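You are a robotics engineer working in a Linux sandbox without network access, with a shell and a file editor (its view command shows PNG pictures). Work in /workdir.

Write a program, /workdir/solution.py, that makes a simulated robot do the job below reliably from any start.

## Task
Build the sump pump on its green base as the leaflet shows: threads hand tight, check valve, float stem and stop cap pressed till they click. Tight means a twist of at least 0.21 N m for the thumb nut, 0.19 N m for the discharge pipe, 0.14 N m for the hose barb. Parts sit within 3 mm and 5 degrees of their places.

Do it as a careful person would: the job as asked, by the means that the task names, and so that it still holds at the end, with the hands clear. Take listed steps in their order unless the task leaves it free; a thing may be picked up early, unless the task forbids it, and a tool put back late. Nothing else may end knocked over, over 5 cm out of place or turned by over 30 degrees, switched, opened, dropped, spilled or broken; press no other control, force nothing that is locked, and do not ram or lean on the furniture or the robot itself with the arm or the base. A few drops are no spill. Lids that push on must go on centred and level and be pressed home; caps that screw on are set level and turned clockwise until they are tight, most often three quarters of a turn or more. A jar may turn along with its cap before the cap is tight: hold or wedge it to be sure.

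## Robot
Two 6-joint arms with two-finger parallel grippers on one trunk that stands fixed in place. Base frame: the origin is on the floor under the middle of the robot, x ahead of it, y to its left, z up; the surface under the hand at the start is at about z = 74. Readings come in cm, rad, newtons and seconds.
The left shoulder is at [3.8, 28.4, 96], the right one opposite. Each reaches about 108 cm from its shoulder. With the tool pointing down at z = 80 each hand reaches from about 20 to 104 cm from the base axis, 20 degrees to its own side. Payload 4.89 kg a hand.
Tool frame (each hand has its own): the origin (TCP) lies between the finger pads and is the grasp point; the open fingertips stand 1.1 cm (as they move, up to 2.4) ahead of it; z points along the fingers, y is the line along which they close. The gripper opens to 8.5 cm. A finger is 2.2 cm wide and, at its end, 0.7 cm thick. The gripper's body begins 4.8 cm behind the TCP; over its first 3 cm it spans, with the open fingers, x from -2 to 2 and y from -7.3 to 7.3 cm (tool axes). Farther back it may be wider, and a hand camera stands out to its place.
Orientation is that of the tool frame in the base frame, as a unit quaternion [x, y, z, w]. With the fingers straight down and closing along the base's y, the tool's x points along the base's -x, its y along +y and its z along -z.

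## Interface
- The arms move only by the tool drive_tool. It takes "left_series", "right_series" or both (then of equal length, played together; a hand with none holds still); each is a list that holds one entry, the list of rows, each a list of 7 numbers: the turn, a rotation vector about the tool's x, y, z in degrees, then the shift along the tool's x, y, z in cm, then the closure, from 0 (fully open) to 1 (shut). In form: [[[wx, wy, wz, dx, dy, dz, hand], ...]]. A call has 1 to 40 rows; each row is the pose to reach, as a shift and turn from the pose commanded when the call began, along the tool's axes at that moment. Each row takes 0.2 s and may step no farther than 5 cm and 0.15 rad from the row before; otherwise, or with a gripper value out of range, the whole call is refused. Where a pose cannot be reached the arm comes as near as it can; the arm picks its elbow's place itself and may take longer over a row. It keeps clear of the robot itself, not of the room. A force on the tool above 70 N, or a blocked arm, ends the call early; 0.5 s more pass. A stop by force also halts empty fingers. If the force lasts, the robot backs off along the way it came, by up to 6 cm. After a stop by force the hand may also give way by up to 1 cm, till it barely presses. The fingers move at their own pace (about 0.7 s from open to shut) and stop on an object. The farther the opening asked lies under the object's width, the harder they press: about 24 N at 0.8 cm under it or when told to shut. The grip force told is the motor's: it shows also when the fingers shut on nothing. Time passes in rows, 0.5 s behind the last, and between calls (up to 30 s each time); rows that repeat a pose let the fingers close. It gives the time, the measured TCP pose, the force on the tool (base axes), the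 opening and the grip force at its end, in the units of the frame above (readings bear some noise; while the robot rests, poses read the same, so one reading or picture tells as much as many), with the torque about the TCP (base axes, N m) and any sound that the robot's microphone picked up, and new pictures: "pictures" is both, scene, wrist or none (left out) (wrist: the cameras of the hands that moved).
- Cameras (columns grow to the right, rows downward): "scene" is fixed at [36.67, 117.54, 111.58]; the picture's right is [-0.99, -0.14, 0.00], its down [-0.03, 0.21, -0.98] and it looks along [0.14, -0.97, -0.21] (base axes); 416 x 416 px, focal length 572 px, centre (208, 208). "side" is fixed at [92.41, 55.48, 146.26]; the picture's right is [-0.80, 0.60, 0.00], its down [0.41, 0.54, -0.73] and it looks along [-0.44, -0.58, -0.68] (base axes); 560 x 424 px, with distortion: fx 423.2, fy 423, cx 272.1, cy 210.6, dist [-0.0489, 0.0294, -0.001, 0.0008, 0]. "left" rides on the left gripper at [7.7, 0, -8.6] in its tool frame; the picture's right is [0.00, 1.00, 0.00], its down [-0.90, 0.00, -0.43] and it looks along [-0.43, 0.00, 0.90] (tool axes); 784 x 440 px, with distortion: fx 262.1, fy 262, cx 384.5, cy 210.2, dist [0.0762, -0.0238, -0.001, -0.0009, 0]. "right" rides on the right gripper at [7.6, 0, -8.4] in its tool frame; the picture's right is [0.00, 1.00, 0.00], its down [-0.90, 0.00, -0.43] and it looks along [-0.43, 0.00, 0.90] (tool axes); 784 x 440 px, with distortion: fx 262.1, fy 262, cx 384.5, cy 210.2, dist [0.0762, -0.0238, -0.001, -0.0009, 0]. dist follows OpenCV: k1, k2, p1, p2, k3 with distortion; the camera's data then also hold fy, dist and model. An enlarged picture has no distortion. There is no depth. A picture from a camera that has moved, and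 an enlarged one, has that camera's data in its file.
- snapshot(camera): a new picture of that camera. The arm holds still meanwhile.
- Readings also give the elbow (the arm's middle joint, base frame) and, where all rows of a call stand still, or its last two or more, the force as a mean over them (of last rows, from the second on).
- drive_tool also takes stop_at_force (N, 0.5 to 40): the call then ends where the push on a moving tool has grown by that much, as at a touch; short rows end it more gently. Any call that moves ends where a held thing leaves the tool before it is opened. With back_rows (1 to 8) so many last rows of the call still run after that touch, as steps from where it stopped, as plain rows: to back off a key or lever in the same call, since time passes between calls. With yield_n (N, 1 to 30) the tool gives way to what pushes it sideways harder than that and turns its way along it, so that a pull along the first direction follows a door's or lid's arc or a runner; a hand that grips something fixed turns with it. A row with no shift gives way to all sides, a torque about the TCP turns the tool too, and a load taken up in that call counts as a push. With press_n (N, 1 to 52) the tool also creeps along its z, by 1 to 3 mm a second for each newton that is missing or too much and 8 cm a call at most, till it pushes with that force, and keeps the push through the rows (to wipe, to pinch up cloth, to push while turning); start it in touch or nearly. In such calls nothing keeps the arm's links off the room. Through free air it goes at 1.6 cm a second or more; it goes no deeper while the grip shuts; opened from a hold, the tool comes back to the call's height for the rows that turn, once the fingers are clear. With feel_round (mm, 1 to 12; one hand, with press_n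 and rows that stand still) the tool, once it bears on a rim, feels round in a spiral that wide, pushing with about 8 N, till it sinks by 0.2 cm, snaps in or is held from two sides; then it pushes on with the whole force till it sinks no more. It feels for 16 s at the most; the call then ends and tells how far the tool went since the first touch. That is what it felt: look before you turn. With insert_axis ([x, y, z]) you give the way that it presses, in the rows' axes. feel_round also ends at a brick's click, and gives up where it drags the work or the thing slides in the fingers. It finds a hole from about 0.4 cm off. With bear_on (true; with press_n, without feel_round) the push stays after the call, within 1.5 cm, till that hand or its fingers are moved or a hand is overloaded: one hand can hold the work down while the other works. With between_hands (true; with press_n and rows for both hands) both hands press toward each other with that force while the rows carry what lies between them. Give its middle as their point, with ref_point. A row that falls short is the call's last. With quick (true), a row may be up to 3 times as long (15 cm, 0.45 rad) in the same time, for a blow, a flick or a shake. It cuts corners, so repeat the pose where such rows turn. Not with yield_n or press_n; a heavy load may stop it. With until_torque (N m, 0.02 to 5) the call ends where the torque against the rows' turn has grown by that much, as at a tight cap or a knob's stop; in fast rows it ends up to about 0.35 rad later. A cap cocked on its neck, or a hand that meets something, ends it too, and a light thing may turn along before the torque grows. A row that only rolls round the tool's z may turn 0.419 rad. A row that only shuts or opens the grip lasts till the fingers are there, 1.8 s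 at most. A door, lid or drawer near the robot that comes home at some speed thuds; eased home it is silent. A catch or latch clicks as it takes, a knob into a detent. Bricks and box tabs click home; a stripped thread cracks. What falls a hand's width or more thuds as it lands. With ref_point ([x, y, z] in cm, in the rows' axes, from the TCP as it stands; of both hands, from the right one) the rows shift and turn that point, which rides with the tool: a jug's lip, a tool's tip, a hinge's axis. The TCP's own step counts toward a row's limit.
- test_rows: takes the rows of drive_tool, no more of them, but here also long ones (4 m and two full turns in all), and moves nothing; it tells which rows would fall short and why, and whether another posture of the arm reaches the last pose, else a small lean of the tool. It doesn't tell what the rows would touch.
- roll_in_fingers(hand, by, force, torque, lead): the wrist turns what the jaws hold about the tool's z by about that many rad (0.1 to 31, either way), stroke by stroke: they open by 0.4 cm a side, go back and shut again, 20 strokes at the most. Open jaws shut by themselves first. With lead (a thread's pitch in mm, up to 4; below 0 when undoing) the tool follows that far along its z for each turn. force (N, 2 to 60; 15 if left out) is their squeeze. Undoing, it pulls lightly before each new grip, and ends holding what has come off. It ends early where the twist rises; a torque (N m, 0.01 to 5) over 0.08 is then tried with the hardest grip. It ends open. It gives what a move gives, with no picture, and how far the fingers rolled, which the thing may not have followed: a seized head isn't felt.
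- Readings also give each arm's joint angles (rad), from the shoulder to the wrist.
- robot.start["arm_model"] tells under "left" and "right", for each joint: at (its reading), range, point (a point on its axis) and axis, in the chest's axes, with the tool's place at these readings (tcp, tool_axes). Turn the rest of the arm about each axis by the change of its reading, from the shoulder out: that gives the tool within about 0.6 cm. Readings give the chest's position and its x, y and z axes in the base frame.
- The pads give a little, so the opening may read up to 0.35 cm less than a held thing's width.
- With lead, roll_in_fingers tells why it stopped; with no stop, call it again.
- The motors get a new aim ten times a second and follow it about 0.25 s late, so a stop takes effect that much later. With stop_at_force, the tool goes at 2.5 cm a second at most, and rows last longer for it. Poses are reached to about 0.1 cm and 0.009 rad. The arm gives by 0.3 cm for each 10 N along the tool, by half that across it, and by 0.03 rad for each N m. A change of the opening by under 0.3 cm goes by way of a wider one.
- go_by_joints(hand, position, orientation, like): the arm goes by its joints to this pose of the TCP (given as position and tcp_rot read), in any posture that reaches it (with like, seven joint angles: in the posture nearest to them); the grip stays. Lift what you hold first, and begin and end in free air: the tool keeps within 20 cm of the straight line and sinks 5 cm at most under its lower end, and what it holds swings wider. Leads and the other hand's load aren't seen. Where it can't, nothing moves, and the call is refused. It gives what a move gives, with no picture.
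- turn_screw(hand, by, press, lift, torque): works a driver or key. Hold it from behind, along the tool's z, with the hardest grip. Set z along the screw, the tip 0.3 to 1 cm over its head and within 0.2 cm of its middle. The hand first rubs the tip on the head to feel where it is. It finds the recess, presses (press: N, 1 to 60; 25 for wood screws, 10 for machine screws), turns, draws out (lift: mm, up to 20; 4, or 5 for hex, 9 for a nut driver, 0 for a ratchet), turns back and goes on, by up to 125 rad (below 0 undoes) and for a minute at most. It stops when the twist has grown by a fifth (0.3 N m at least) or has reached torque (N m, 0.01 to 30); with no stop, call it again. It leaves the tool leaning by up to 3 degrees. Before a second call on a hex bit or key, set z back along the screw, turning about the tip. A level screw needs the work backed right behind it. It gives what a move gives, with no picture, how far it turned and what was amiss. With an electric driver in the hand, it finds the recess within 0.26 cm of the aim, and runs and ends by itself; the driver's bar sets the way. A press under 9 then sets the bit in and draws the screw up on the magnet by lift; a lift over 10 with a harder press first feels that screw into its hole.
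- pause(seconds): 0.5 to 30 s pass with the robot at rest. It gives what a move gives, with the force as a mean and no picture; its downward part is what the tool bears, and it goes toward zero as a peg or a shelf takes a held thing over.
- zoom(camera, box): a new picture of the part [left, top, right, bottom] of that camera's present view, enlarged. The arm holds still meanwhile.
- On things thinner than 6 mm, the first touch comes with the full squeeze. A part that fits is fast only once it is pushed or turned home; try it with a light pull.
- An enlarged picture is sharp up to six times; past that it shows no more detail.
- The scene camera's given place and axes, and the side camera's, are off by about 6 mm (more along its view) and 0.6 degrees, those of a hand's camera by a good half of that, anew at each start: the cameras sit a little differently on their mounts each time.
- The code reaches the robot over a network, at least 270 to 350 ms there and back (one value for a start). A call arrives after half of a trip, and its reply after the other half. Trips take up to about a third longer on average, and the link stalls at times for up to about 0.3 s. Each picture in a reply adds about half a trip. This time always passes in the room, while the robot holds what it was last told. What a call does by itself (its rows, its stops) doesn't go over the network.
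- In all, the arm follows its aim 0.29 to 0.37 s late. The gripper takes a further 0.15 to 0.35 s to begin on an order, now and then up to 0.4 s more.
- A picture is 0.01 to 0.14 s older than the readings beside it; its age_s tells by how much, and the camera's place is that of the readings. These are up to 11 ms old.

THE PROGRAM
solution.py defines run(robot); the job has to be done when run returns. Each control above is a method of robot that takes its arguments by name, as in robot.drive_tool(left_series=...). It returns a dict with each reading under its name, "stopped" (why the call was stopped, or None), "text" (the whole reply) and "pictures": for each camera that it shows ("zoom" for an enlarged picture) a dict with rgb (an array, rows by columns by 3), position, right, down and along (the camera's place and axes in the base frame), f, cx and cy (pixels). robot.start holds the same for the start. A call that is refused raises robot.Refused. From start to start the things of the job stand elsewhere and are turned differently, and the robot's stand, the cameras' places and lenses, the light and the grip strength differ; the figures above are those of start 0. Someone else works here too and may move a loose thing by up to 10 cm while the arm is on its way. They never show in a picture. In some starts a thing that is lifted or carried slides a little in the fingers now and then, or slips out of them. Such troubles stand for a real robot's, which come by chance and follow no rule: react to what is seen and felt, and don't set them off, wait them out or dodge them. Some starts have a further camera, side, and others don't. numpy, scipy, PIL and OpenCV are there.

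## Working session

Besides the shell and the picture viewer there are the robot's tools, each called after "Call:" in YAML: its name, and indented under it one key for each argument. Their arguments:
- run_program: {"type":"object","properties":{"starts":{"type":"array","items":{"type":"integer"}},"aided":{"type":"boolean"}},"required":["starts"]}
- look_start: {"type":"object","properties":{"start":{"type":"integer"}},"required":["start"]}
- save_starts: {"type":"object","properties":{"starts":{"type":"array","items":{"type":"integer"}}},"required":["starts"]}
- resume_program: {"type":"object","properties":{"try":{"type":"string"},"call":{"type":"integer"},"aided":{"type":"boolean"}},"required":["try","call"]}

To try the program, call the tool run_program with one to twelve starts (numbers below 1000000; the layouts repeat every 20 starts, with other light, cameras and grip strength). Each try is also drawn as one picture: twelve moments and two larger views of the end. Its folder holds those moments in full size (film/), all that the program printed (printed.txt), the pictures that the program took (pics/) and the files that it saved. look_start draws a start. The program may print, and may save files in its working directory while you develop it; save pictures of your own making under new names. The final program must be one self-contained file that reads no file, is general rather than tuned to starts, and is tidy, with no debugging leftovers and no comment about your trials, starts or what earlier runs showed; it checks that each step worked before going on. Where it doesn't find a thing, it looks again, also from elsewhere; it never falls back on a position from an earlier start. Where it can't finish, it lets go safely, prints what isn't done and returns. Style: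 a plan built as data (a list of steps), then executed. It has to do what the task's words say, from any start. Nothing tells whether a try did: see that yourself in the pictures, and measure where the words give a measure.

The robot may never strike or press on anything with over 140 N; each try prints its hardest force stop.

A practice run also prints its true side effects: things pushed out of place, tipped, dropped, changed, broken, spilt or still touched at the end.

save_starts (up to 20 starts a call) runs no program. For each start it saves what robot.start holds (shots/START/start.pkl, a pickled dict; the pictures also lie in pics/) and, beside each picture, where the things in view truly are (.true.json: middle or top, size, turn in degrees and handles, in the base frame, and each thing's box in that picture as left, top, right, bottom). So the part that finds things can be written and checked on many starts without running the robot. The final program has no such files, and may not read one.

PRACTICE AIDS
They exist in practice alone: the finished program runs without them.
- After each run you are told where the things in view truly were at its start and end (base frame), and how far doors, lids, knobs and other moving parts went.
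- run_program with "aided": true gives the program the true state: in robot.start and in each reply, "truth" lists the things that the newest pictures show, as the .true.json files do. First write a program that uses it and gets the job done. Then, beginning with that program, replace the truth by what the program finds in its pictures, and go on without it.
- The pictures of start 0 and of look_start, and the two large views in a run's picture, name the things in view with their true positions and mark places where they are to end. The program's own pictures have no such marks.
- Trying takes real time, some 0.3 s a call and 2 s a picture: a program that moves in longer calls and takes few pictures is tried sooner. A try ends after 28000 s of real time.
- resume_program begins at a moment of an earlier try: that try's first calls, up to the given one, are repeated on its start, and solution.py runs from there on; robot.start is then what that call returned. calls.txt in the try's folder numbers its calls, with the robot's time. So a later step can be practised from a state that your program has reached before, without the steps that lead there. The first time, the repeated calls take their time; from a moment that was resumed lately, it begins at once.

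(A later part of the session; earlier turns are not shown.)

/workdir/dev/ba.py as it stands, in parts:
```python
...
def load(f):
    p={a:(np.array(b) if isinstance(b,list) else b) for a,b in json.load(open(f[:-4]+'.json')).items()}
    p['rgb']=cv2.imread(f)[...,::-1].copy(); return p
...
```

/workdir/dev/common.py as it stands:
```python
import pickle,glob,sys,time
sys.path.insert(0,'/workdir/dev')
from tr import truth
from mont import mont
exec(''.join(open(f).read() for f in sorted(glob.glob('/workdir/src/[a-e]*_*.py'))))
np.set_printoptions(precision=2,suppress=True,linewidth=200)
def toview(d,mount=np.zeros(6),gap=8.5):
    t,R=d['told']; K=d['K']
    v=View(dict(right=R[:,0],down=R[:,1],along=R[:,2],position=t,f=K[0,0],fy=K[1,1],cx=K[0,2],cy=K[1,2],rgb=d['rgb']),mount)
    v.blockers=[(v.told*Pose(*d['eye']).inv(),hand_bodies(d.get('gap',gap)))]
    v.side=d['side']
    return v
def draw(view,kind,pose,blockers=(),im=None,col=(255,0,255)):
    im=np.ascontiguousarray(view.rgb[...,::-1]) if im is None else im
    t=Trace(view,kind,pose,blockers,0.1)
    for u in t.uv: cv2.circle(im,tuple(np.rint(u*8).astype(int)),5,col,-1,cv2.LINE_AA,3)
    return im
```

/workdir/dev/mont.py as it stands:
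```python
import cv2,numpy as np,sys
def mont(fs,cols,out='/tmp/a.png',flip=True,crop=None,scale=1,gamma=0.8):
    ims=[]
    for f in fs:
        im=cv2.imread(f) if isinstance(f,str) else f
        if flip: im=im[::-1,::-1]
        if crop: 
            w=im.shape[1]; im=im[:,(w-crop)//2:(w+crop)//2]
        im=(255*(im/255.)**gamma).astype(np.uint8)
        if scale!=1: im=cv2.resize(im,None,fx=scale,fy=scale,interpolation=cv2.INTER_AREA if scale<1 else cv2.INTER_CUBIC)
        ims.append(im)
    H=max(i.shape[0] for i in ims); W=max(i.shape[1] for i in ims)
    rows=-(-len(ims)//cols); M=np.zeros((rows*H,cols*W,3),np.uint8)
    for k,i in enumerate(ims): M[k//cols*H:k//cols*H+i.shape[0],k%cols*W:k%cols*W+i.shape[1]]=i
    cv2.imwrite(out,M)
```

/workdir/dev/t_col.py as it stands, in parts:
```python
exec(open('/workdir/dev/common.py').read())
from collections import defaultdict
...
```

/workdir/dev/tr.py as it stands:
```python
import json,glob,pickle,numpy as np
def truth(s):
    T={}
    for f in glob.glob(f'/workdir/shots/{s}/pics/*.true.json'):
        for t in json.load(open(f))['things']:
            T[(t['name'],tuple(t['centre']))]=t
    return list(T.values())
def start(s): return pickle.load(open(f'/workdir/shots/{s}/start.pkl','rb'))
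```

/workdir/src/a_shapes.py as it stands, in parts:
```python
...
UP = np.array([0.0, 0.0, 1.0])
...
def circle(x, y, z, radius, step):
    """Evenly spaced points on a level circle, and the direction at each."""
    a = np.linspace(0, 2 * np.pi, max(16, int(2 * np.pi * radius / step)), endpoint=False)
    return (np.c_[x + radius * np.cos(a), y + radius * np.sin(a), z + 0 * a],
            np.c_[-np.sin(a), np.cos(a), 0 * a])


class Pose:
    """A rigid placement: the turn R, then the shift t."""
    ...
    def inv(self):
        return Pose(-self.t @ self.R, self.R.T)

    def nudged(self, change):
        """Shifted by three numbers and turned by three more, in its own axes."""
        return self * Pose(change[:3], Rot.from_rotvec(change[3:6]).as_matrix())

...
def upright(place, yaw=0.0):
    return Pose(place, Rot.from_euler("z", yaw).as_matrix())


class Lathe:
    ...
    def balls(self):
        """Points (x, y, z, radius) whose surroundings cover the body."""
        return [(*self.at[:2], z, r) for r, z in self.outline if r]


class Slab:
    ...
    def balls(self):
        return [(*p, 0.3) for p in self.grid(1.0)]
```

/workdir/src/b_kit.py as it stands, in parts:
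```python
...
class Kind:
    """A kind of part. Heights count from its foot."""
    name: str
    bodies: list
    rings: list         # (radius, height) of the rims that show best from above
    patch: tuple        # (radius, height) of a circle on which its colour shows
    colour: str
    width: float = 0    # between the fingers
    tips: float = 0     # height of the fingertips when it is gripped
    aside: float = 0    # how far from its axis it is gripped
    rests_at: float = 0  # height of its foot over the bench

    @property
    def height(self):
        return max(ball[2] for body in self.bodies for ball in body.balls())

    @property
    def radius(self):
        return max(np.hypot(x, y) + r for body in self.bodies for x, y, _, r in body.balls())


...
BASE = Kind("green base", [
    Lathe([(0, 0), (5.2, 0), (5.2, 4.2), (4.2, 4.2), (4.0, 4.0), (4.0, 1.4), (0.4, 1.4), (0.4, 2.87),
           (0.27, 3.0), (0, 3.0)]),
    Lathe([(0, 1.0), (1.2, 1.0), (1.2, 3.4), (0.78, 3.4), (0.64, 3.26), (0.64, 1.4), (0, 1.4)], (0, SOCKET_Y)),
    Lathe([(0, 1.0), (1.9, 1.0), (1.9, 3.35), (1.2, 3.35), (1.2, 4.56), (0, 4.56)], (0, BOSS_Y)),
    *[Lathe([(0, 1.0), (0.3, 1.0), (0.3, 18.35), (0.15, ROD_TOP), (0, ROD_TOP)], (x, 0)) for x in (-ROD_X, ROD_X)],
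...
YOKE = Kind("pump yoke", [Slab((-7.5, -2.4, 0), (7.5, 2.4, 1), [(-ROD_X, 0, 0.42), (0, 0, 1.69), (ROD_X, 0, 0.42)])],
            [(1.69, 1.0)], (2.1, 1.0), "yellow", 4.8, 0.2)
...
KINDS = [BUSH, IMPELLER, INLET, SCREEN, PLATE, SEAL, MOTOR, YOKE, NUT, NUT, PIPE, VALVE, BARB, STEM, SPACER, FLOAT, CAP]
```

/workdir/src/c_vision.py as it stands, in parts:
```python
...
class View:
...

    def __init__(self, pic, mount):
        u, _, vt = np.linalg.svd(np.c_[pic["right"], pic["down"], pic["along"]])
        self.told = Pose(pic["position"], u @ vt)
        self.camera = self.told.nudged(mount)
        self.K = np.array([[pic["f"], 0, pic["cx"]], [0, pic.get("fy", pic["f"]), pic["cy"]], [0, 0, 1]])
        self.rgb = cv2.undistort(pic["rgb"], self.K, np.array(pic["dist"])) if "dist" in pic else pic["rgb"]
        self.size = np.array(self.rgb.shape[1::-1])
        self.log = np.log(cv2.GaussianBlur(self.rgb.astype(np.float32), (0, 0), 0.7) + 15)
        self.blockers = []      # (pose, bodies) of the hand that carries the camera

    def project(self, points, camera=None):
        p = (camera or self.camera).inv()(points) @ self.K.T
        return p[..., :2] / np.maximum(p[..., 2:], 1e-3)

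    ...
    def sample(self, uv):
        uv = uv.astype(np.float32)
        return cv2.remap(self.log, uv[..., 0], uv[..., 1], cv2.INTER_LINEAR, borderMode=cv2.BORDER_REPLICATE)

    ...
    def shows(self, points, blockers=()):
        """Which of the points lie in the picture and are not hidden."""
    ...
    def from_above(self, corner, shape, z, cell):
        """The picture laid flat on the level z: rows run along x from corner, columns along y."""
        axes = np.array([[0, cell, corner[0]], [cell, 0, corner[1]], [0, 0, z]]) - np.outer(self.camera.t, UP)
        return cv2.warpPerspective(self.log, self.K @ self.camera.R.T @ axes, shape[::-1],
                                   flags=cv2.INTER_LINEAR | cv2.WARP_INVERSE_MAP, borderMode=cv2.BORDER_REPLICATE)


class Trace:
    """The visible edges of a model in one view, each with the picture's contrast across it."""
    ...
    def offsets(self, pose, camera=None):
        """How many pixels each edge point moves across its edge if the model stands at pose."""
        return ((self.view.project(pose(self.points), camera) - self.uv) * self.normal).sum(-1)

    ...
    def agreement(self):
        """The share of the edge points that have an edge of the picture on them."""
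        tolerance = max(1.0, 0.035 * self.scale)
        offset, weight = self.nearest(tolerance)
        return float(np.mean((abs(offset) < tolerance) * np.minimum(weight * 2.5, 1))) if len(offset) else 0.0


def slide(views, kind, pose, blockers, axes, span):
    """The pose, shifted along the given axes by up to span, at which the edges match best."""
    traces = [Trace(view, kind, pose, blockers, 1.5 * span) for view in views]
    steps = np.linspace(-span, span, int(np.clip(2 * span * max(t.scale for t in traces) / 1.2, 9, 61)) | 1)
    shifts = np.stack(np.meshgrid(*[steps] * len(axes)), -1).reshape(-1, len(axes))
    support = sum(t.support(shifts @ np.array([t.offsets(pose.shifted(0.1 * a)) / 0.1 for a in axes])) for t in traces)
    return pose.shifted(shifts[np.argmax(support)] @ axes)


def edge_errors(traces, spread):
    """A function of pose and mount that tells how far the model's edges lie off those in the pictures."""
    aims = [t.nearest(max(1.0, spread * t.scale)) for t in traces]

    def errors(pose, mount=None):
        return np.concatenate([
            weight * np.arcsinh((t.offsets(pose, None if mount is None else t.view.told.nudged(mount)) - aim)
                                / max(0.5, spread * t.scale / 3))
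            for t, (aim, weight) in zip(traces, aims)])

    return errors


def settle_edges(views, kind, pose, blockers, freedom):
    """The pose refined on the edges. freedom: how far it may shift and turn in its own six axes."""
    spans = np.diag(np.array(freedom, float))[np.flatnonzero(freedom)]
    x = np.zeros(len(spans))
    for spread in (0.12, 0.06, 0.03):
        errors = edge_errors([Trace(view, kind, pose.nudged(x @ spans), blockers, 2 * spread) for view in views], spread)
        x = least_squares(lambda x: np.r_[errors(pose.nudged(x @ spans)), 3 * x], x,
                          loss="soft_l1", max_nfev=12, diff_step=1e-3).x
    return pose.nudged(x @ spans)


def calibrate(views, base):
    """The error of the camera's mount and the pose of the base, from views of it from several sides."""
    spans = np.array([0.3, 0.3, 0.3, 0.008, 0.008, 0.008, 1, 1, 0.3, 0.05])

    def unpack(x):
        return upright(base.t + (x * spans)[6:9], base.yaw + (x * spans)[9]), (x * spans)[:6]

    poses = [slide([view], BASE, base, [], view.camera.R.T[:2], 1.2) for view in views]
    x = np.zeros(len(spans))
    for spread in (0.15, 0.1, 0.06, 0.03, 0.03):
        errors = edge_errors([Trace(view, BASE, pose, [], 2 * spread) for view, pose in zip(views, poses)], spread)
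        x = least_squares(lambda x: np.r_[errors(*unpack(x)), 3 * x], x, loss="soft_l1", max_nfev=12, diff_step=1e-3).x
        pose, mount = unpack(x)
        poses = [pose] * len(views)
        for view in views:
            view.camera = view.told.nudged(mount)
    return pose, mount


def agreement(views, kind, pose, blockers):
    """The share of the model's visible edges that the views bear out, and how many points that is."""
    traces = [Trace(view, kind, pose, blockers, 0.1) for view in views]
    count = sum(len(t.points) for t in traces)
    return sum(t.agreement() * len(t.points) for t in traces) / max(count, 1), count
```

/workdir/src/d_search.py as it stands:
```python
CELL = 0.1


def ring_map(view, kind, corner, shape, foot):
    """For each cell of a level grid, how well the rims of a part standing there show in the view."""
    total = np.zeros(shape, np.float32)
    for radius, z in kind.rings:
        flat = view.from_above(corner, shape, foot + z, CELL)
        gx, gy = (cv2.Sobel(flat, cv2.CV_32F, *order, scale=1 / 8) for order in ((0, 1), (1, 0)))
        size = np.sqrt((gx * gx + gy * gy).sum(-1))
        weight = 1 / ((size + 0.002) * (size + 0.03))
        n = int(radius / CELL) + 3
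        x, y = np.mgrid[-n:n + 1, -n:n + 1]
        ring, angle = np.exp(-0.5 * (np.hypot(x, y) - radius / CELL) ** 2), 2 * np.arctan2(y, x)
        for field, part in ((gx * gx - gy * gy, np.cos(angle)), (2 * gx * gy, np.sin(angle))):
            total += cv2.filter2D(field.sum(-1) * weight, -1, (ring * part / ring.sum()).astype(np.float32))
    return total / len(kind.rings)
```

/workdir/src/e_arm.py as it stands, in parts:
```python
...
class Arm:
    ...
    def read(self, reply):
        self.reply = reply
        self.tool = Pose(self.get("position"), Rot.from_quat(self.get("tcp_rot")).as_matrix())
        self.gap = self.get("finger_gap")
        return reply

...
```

```bash
cd /workdir; python3 - <<'E'
s=open('src/c_vision.py').read()
i=s.index('def slide('); j=s.index('def edge_errors')
s=s[:i]+'''class Freedom:
    """How a pose may change: by up to three shifts and three turns in the axes of a frame."""

    def __init__(self, pose, spans, frame=None):
        self.pose, self.frame = pose, frame or pose
        self.spans = np.diag(np.array(spans, float))[np.flatnonzero(spans)]
        self.none = np.zeros(len(self.spans))

    def __call__(self, shares):
        return self.frame.nudged(shares @ self.spans) * self.frame.inv() * self.pose


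def slide(views, kind, blockers, freedom):
    """The pose at which the edges match best, searched on a grid over the whole freedom."""
    ways = np.eye(len(freedom.none))
    outer = np.array(kind.balls)[:, :3]
    travel = np.array([np.linalg.norm(freedom(way)(outer) - freedom.pose(outer), axis=1).max() for way in ways])
    traces = [Trace(view, kind, freedom.pose, blockers, np.linalg.norm(travel)) for view in views]
    counts = np.clip(travel * max(t.scale for t in traces) / 1.2, 3, 30 if len(ways) < 3 else 10).astype(int)
    shares = np.stack(np.meshgrid(*[np.linspace(-1, 1, 2 * n + 1) for n in counts]), -1).reshape(-1, len(ways))
    support = sum(t.support(shares @ np.array([t.offsets(freedom(0.1 * way)) / 0.1 for way in ways])) for t in traces)
    return freedom(shares[np.argmax(support - 1e-3 * (shares ** 2).sum(1))])


'''+s[j:]
i=s.index('def settle_edges'); j=s.index('def calibrate')
s=s[:i]+'''def refine(views, kind, blockers, freedom):
    """The pose fitted closely to the edges next to it."""
    x = freedom.none
    for spread in (0.12, 0.06, 0.03):
        errors = edge_errors([Trace(view, kind, freedom(x), blockers, 2 * spread) for view in views], spread)
        x = least_squares(lambda x: np.r_[errors(freedom(x)), 3 * x], x, loss="soft_l1", max_nfev=12).x
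    return freedom(x)


'''+s[j:]
s=s.replace('slide([view], BASE, base, [], view.camera.R.T[:2], 1.2)','slide([view], BASE, [], Freedom(base, (1.2, 1.2, 0, 0, 0, 0), view.camera))')
s=s.replace(', max_nfev=12, diff_step=1e-3).x',', max_nfev=12).x')
s=s.replace('''        self.blockers = []      # (pose, bodies) of the hand that carries the camera
''','''        self.blockers = []      # (pose, bodies) of the hand that carries the camera
        self.wood = np.median(self.log[::8, ::8], axis=(0, 1))
''')
s=s.replace('''    def __init__(self, pic, mount):
        u, _, vt = np.linalg.svd(np.c_[pic["right"], pic["down"], pic["along"]])
        self.told = Pose(pic["position"], u @ vt)''','''    def __init__(self, pic, frame, mount):
        u, _, vt = np.linalg.svd(np.c_[pic["right"], pic["down"], pic["along"]])
        self.told = frame * Pose(pic["position"], u @ vt)''')
open('src/c_vision.py','w').write(s)

s=open('src/b_kit.py').read()
s=s.replace('''    @property
    def height(self):
        return max(ball[2] for body in self.bodies for ball in body.balls())

    @property
    def radius(self):
        return max(np.hypot(x, y) + r for body in self.bodies for x, y, _, r in body.balls())
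''','''    def __post_init__(self):
        self.balls = np.array([ball for body in self.bodies for ball in body.balls()])
        self.height = self.balls[:, 2].max()
        self.radius = (np.hypot(*self.balls[:, :2].T) + self.balls[:, 3]).max()
''')
open('src/b_kit.py','w').write(s)

s=open('src/d_search.py').read()
s=s.replace('CELL = 0.1\n','''CELL = 0.1

# Against the wood of the bench, in logs: lightness, red over green, green over blue.
COLOURS = {
    "green": ((-1.5, -1.0, -0.4), (0.5, -0.3, 0.1)),
    "brass": ((-0.9, -0.07, 0.12), (0.9, 0.24, 0.6)),
    "orange": ((-1.2, 0.15, -0.25), (0.4, 0.9, 0.45)),
    "yellow": ((-0.7, -0.15, 0.55), (1.0, 0.2, 1.3)),
    "red": ((-0.9, 0.35, -0.35), (0.6, 1.0, -0.05)),
    "blue": ((-0.9, -0.8, -0.9), (0.4, -0.22, -0.4)),
    "black": ((-1.5, -0.25, -0.35), (-0.1, -0.05, -0.14)),
    "grey": ((-0.7, -0.26, -0.4), (0.5, -0.05, -0.17)),
    "pale": ((-0.5, -0.25, -0.35), (1.3, 0.05, -0.05)),
    "white": ((0.0, -0.25, -0.35), (1.3, -0.02, -0.05)),
}
SHINY = ("brass", "yellow")


def colour_fit(view, log, colour):
    """From 0 to 1, how well pixels of the view have that colour; glare may be anything shiny."""
    tint = (log - view.wood) @ np.array([[1 / 3, 1, 0], [1 / 3, -1, 1], [1 / 3, 0, -1]], np.float32)
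    low, high = COLOURS[colour]
    off = np.maximum(np.maximum(low - tint, tint - high), 0) / (0.25, 0.06, 0.07)
    return np.maximum(np.exp(-0.5 * (off ** 2).sum(-1)), 0.8 * (log[..., 0] > np.log(258)) * (colour in SHINY))


def ring_kernel(radius):
    """A thin ring on the grid with weights that sum to one, and the angle of each cell."""
    n = int(radius / CELL) + 3
    x, y = np.mgrid[-n:n + 1, -n:n + 1]
    ring = np.exp(-0.5 * (np.hypot(x, y) - radius / CELL) ** 2)
    return ring / ring.sum(), np.arctan2(y, x)
''')
i=s.index('def ring_map')
s=s[:i]+'''def likeness_map(view, kind, corner, shape, foot):
    """For each cell of a level grid, how well the rims and the colour of a part standing there show."""
    rims = np.zeros(shape, np.float32)
    for radius, z in kind.rings:
        flat = view.from_above(corner, shape, foot + z, CELL)
        gx, gy = (cv2.Sobel(flat, cv2.CV_32F, *order, scale=1 / 8) for order in ((0, 1), (1, 0)))
        size = np.sqrt((gx * gx + gy * gy).sum(-1))
        weight = 1 / ((size + 0.002) * (size + 0.03))
        ring, angle = ring_kernel(radius)
        for field, part in ((gx * gx - gy * gy, np.cos(2 * angle)), (2 * gx * gy, np.sin(2 * angle))):
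            rims += cv2.filter2D(field.sum(-1) * weight, -1, ring * part)
    radius, z = kind.patch
    colour = colour_fit(view, view.from_above(corner, shape, foot + z, CELL), kind.colour)
    return rims / len(kind.rings) * (0.15 + cv2.filter2D(colour, -1, ring_kernel(radius)[0]))


def colour_share(views, kind, pose, blockers):
    """How well the part's colour shows where it should."""
    points = pose(circle(0, 0, kind.patch[1], kind.patch[0], 0.2)[0])
    fits = [colour_fit(view, view.sample(view.project(points)[None])[0], kind.colour)[view.shows(points, blockers)]
            for view in views]
    return float(np.mean(np.concatenate(fits))) if sum(map(len, fits)) else 0.0


def lengthwise(view, kind, pose):
    """A long part turned so that it lies along the streak of its colour."""
    turns = [upright(pose.t, yaw) for yaw in np.radians(np.arange(-90, 90, 3))]
    spots = [(x, y, kind.height) for x in (-6.8, -5, -3.5, 3.5, 5, 6.8) for y in (-2, -1, 1, 2)]
    fit = colour_fit(view, view.sample(view.project(np.array([turn(spots) for turn in turns]))), kind.colour)
    return turns[np.argmax(fit.mean(1))]


def locate(views, kind, pose, blockers, span):
    """A standing part fitted to the views from a guess, and a score from 0 to 1."""
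    turn = 0.1 if kind is YOKE else 0
    pose = slide(views, kind, blockers, Freedom(pose, (span, span, 0, 0, 0, turn)))
    pose = refine(views, kind, blockers, Freedom(pose, (0.5, 0.5, 0, 0, 0, turn)))
    share, count = agreement(views, kind, pose, blockers)
    return pose, share * count / (count + 15) * (0.3 + 0.7 * colour_share(views, kind, pose, blockers))


def sightings(views, kind, low, high, bench, blockers):
    """The likeliest places of such a part between two corners on the bench, as (score, kind, pose)."""
    shape = tuple(((np.array(high) - low) / CELL).astype(int))
    foot, guesses = bench + kind.rests_at, []
    for view in views:
        likeness = likeness_map(view, kind, low, shape, foot)
        cells = np.argwhere((likeness == maximum_filter(likeness, 15)) & (likeness > 0.08))
        places = np.c_[low + cells * CELL, np.full(len(cells), foot)]
        shown = view.shows(places + kind.height * UP)
        guesses += [(likeness[tuple(cell)], place, view) for cell, place in zip(cells[shown], places[shown])]
    found, tried = [], []
    for _, place, view in sorted(guesses, key=lambda guess: -guess[0]):
        if len(tried) < 6 and all(np.linalg.norm(place - other) > 0.8 for other in tried):
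            tried.append(place)
            pose = lengthwise(view, kind, Pose(place)) if kind is YOKE else Pose(place)
            showing = [v for v in views if v.shows(pose([UP * kind.height]))[0]]
            pose, score = locate(showing, kind, pose, blockers, 0.3)
            found.append((score, kind, pose))
    return found


'''
open('src/d_search.py','w').write(s)
s=open('dev/common.py').read()
s=s.replace("def toview(d,mount=np.zeros(6),gap=8.5):","def toview(d,mount=np.zeros(6),gap=8.5,frame=Pose()):").replace("rgb=d['rgb']),mount)","rgb=d['rgb']),frame,mount)")
open('dev/common.py','w').write(s)
E
cat > dev/t_search.py <<'E'
exec(open('/workdir/dev/common.py').read())
cv2.setNumThreads(1)
for s in map(int,sys.argv[1:]):
    d=pickle.load(open(f'/workdir/runs/012_start{s}/data.pkl','rb'))
    C={side:calibrate([toview(x) for x in d['cal'][side]],upright(d['base'])) for side in ('left','right')}
    base=C['left'][0]
    vs=[toview(x,C[x['side']][1],frame=base*C[x['side']][0].inv()) for x in d['survey']]
    for v in vs: v.wood=[w for w in vs if w.side==v.side][0].wood
    T=truth(s); t0=time.time()
    print('start',s)
    for k in dict.fromkeys(KINDS):
        F=sorted(sightings(vs,k,base.t[:2]+(-33,-41),base.t[:2]+(24,35),base.t[2],[(base,BASE.bodies)]),key=lambda f:-f[0])
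        o=[]
        for sc,_,p in F[:4]:
            t=min(T,key=lambda t:np.linalg.norm(p.t[:2]-t['centre'][:2])); e=np.linalg.norm(p.t[:2]-t['centre'][:2])
            o.append(f"{sc:.2f}:"+(f"OK{e:.1f}" if t['name']==k.name and e<1 else (t['name'].split()[-1] if e<3 else '?'+str(p.t[:2].round()))))
        print(f'  {k.name:15s}',*o)
    print(time.time()-t0)
E
(python3 dev/t_search.py 2 7 9 > /tmp/o1 2>&1 &  python3 dev/t_search.py 13 16 19 > /tmp/o2 2>&1; wait); cat /tmp/o1 /tmp/o2
```

```text
start 2
  thrust bush     0.51:OK0.1 0.42:nut 0.36:nut 0.34:barb
  impeller        0.67:OK0.0 0.23:nut 0.23:barb 0.21:?[ 67. -25.]
  inlet plate     0.74:OK0.1 0.25:plate 0.24:?[27. 21.] 0.20:?[29. 25.]
  intake screen   0.79:OK0.1 0.29:plate 0.29:plate 0.23:plate
  seal plate      0.73:OK0.1 0.36:plate 0.26:?[81.  7.] 0.21:?[81. 10.]
  shaft seal      0.62:OK0.1 0.32:?[ 82. -16.] 0.16:impeller 0.15:?[ 81. -16.]
  pump motor      0.75:OK0.1 0.24:motor 0.17:motor 0.13:plate
  pump yoke       0.61:OK0.1 0.19:?[43.  2.] 0.16:?[43. -1.] 0.15:?[44. 11.]
  thumb nut       0.84:OK0.1 0.76:OK0.1 0.31:barb 0.25:bush
  discharge pipe  0.73:OK0.2 0.18:?[40. 12.] 0.18:valve 0.15:?[46.  6.]
  check valve     0.77:OK0.1 0.39:plate 0.33:plate 0.29:OK1.0
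  hose barb       0.63:OK0.1 0.29:nut 0.26:nut 0.21:nut
  float stem      0.82:OK0.1 0.26:?[76. 10.] 0.22:?[78.  2.] 0.18:?[50. 14.]
  float spacer    0.76:OK0.1 0.24:?[79. -4.] 0.19:?[43. -2.] 0.18:?[44. -3.]
  float           0.80:OK0.1 0.32:valve 0.31:plate 0.29:plate
  stop cap        0.72:?[ 82. -16.] 0.33:seal 0.20:impeller 0.20:impeller
66.29783535003662
start 7
  thrust bush     0.60:OK0.1 0.36:nut 0.33:nut 0.31:barb
  impeller        0.71:OK0.1 0.17:?[ 42. -11.] 0.16:?[ 46. -20.] 0.15:barb
  inlet plate     0.76:OK0.1 0.27:plate 0.26:?[30. 24.] 0.20:?[ 31. -15.]
  intake screen   0.75:OK0.0 0.32:?[87. 28.] 0.30:plate 0.24:?[86. 11.]
  seal plate      0.68:OK0.0 0.36:plate 0.24:?[86. 10.] 0.15:?[33. -6.]
  shaft seal      0.53:OK0.0 0.27:?[48. 15.] 0.20:impeller 0.09:?[50. 16.]
  pump motor      0.66:OK0.1 0.16:motor 0.14:plate 0.13:motor
  pump yoke       0.57:OK0.1 0.20:?[42. 14.] 0.18:?[42.  7.] 0.17:?[43.  5.]
  thumb nut       0.70:OK0.0 0.62:OK0.1 0.40:bush 0.30:barb
  discharge pipe  0.52:OK0.1 0.19:valve 0.17:motor 0.16:yoke
  check valve     0.73:OK0.1 0.40:plate 0.33:plate 0.22:plate
  hose barb       0.56:OK0.1 0.20:nut 0.19:bush 0.19:nut
  float stem      0.74:OK0.1 0.34:?[50. 27.] 0.25:?[45. 20.] 0.21:valve
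  float spacer    0.66:OK0.1 0.22:?[85. -3.] 0.20:?[41.  3.] 0.16:?[44.  3.]
  float           0.72:OK0.1 0.33:plate 0.30:plate 0.26:valve
  stop cap        0.52:?[48. 15.] 0.38:seal 0.37:seal 0.13:?[49. 16.]
66.22497200965881
start 9
  thrust bush     0.51:OK0.1 0.37:nut 0.32:nut 0.30:barb
  impeller        0.57:OK0.1 0.18:?[47. -5.] 0.18:?[45. -8.] 0.16:?[ 55. -31.]
  inlet plate     0.72:OK0.1 0.24:plate 0.22:?[ 26. -17.] 0.19:?[27. 18.]
  intake screen   0.82:OK0.1 0.24:plate 0.23:?[82.  9.] 0.22:plate
  seal plate      0.69:OK0.1 0.31:plate 0.20:?[81. -1.] 0.16:?[80. -1.]
  shaft seal      0.51:OK0.2 0.33:?[45. -6.] 0.12:seal 0.11:impeller
  pump motor      0.62:OK0.3 0.16:?[ 43. -16.] 0.14:plate 0.13:plate
  pump yoke       0.63:OK0.2 0.22:?[38. -5.] 0.21:?[39. -3.] 0.19:?[39.  6.]
  thumb nut       0.77:OK0.2 0.68:OK0.3 0.38:barb 0.37:bush
  discharge pipe  0.62:OK0.3 0.24:valve 0.20:valve 0.13:?[49. 13.]
  check valve     0.70:OK0.3 0.31:plate 0.25:plate 0.18:plate
  hose barb       0.53:OK0.2 0.32:nut 0.25:nut 0.25:nut
  float stem      0.76:OK0.3 0.26:stem 0.20:?[77.  4.] 0.18:?[77. -2.]
  float spacer    0.63:OK0.3 0.20:?[41. -6.] 0.17:?[41. -7.] 0.16:?[40. -7.]
  float           0.70:OK0.4 0.37:plate 0.28:plate 0.22:motor
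  stop cap        0.54:?[45. -6.] 0.28:seal 0.13:impeller 0.12:impeller
62.6146457195282
start 13
  thrust bush     0.44:OK0.1 0.42:barb 0.38:nut 0.33:nut
  impeller        0.58:OK0.1 0.29:stem 0.28:stem 0.23:barb
  inlet plate     0.63:OK0.1 0.27:?[31. 16.] 0.25:?[ 31. -20.] 0.24:plate
  intake screen   0.55:OK0.1 0.28:plate 0.27:plate 0.22:plate
  seal plate      0.63:OK0.2 0.32:plate 0.19:?[86.  4.] 0.18:?[86.  6.]
  shaft seal      0.56:OK0.3 0.34:?[ 75. -10.] 0.13:impeller 0.13:impeller
  pump motor      0.76:OK0.3 0.15:motor 0.13:plate 0.12:plate
  pump yoke       0.71:OK0.1 0.25:?[41. -9.] 0.24:?[41. -2.] 0.22:?[ 41. -12.]
  thumb nut       0.71:OK0.2 0.62:OK0.1 0.34:barb 0.33:bush
  discharge pipe  0.57:OK0.3 0.25:valve 0.24:pipe 0.14:motor
  check valve     0.80:OK0.3 0.39:plate 0.29:plate 0.20:motor
  hose barb       0.52:OK0.2 0.35:nut 0.31:nut 0.26:nut
  float stem      0.73:OK0.3 0.31:?[ 83. -14.] 0.17:?[81. -5.] 0.16:?[ 78. -13.]
  float spacer    0.66:OK0.3 0.19:yoke 0.17:?[ 42. -13.] 0.17:?[43.  0.]
  float           0.72:OK0.3 0.29:plate 0.27:plate 0.26:plate
  stop cap        0.66:?[ 75. -10.] 0.40:seal 0.14:impeller 0.14:impeller
65.91003513336182
start 16
  thrust bush     0.64:OK0.1 0.41:nut 0.33:nut 0.31:barb
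  impeller        0.75:OK0.0 0.26:impeller 0.10:seal 0.10:stem
  inlet plate     0.77:OK0.2 0.31:?[30. 25.] 0.23:plate 0.21:?[ 31. -11.]
  intake screen   0.71:OK0.2 0.27:plate 0.25:plate 0.25:plate
  seal plate      0.68:OK0.1 0.39:plate 0.33:plate 0.22:?[86. -1.]
  shaft seal      0.61:OK0.0 0.43:?[73.  6.] 0.13:?[62. 19.] 0.13:?[ 35. -14.]
  pump motor      0.73:OK0.1 0.14:plate 0.12:plate 0.11:plate
  pump yoke       0.59:OK0.1 0.23:?[42. 14.] 0.21:?[42. 15.] 0.18:?[43.  6.]
  thumb nut       0.67:OK0.1 0.65:OK0.1 0.43:bush 0.39:barb
  discharge pipe  0.70:OK0.1 0.22:valve 0.13:yoke 0.10:?[46.  6.]
  check valve     0.78:OK0.1 0.32:plate 0.32:plate 0.20:motor
  hose barb       0.64:OK0.1 0.27:bush 0.24:bush 0.23:nut
  float stem      0.78:OK0.1 0.23:?[51. 20.] 0.18:?[45. 20.] 0.16:?[77.  0.]
  float spacer    0.70:OK0.2 0.25:?[83. -4.] 0.21:?[44.  3.] 0.18:?[42.  3.]
  float           0.80:OK0.1 0.36:plate 0.34:plate 0.32:valve
  stop cap        0.70:?[73.  6.] 0.35:seal 0.24:seal 0.11:?[84. -1.]
66.75407004356384
start 19
  thrust bush     0.56:OK0.1 0.37:nut 0.34:nut 0.34:barb
  impeller        0.57:OK0.1 0.27:stem 0.27:stem 0.22:?[ 68. -31.]
  inlet plate     0.72:OK0.1 0.24:?[35. 17.] 0.20:plate 0.17:?[36. 24.]
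  intake screen   0.82:OK0.1 0.28:plate 0.26:?[ 35. -30.] 0.18:?[53. 28.]
  seal plate      0.67:OK0.1 0.38:plate 0.35:plate 0.16:?[ 91. -11.]
  shaft seal      0.57:OK0.2 0.31:?[79. 12.] 0.13:impeller 0.11:spacer
  pump motor      0.61:OK0.3 0.17:plate 0.16:plate 0.09:?[72. 25.]
  pump yoke       0.60:OK0.2 0.19:?[48. -4.] 0.16:?[49. -5.] 0.16:?[48. -6.]
  thumb nut       0.64:OK0.2 0.63:OK0.2 0.39:barb 0.37:bush
  discharge pipe  0.47:OK0.2 0.28:plate 0.21:pipe 0.11:motor
  check valve     0.68:OK0.3 0.36:plate 0.27:plate 0.21:motor
  hose barb       0.57:OK0.3 0.23:barb 0.21:stem 0.21:bush
  float stem      0.74:OK0.3 0.28:?[52. 16.] 0.25:?[86. 11.] 0.19:?[50. 10.]
  float spacer    0.44:OK0.4 0.16:?[51. -7.] 0.14:?[47. -6.] 0.13:?[51. -7.]
  float           0.72:OK0.4 0.30:valve 0.27:plate 0.25:plate
  stop cap        0.61:?[79. 12.] 0.35:seal 0.31:seal 0.13:impeller
62.64367890357971
```

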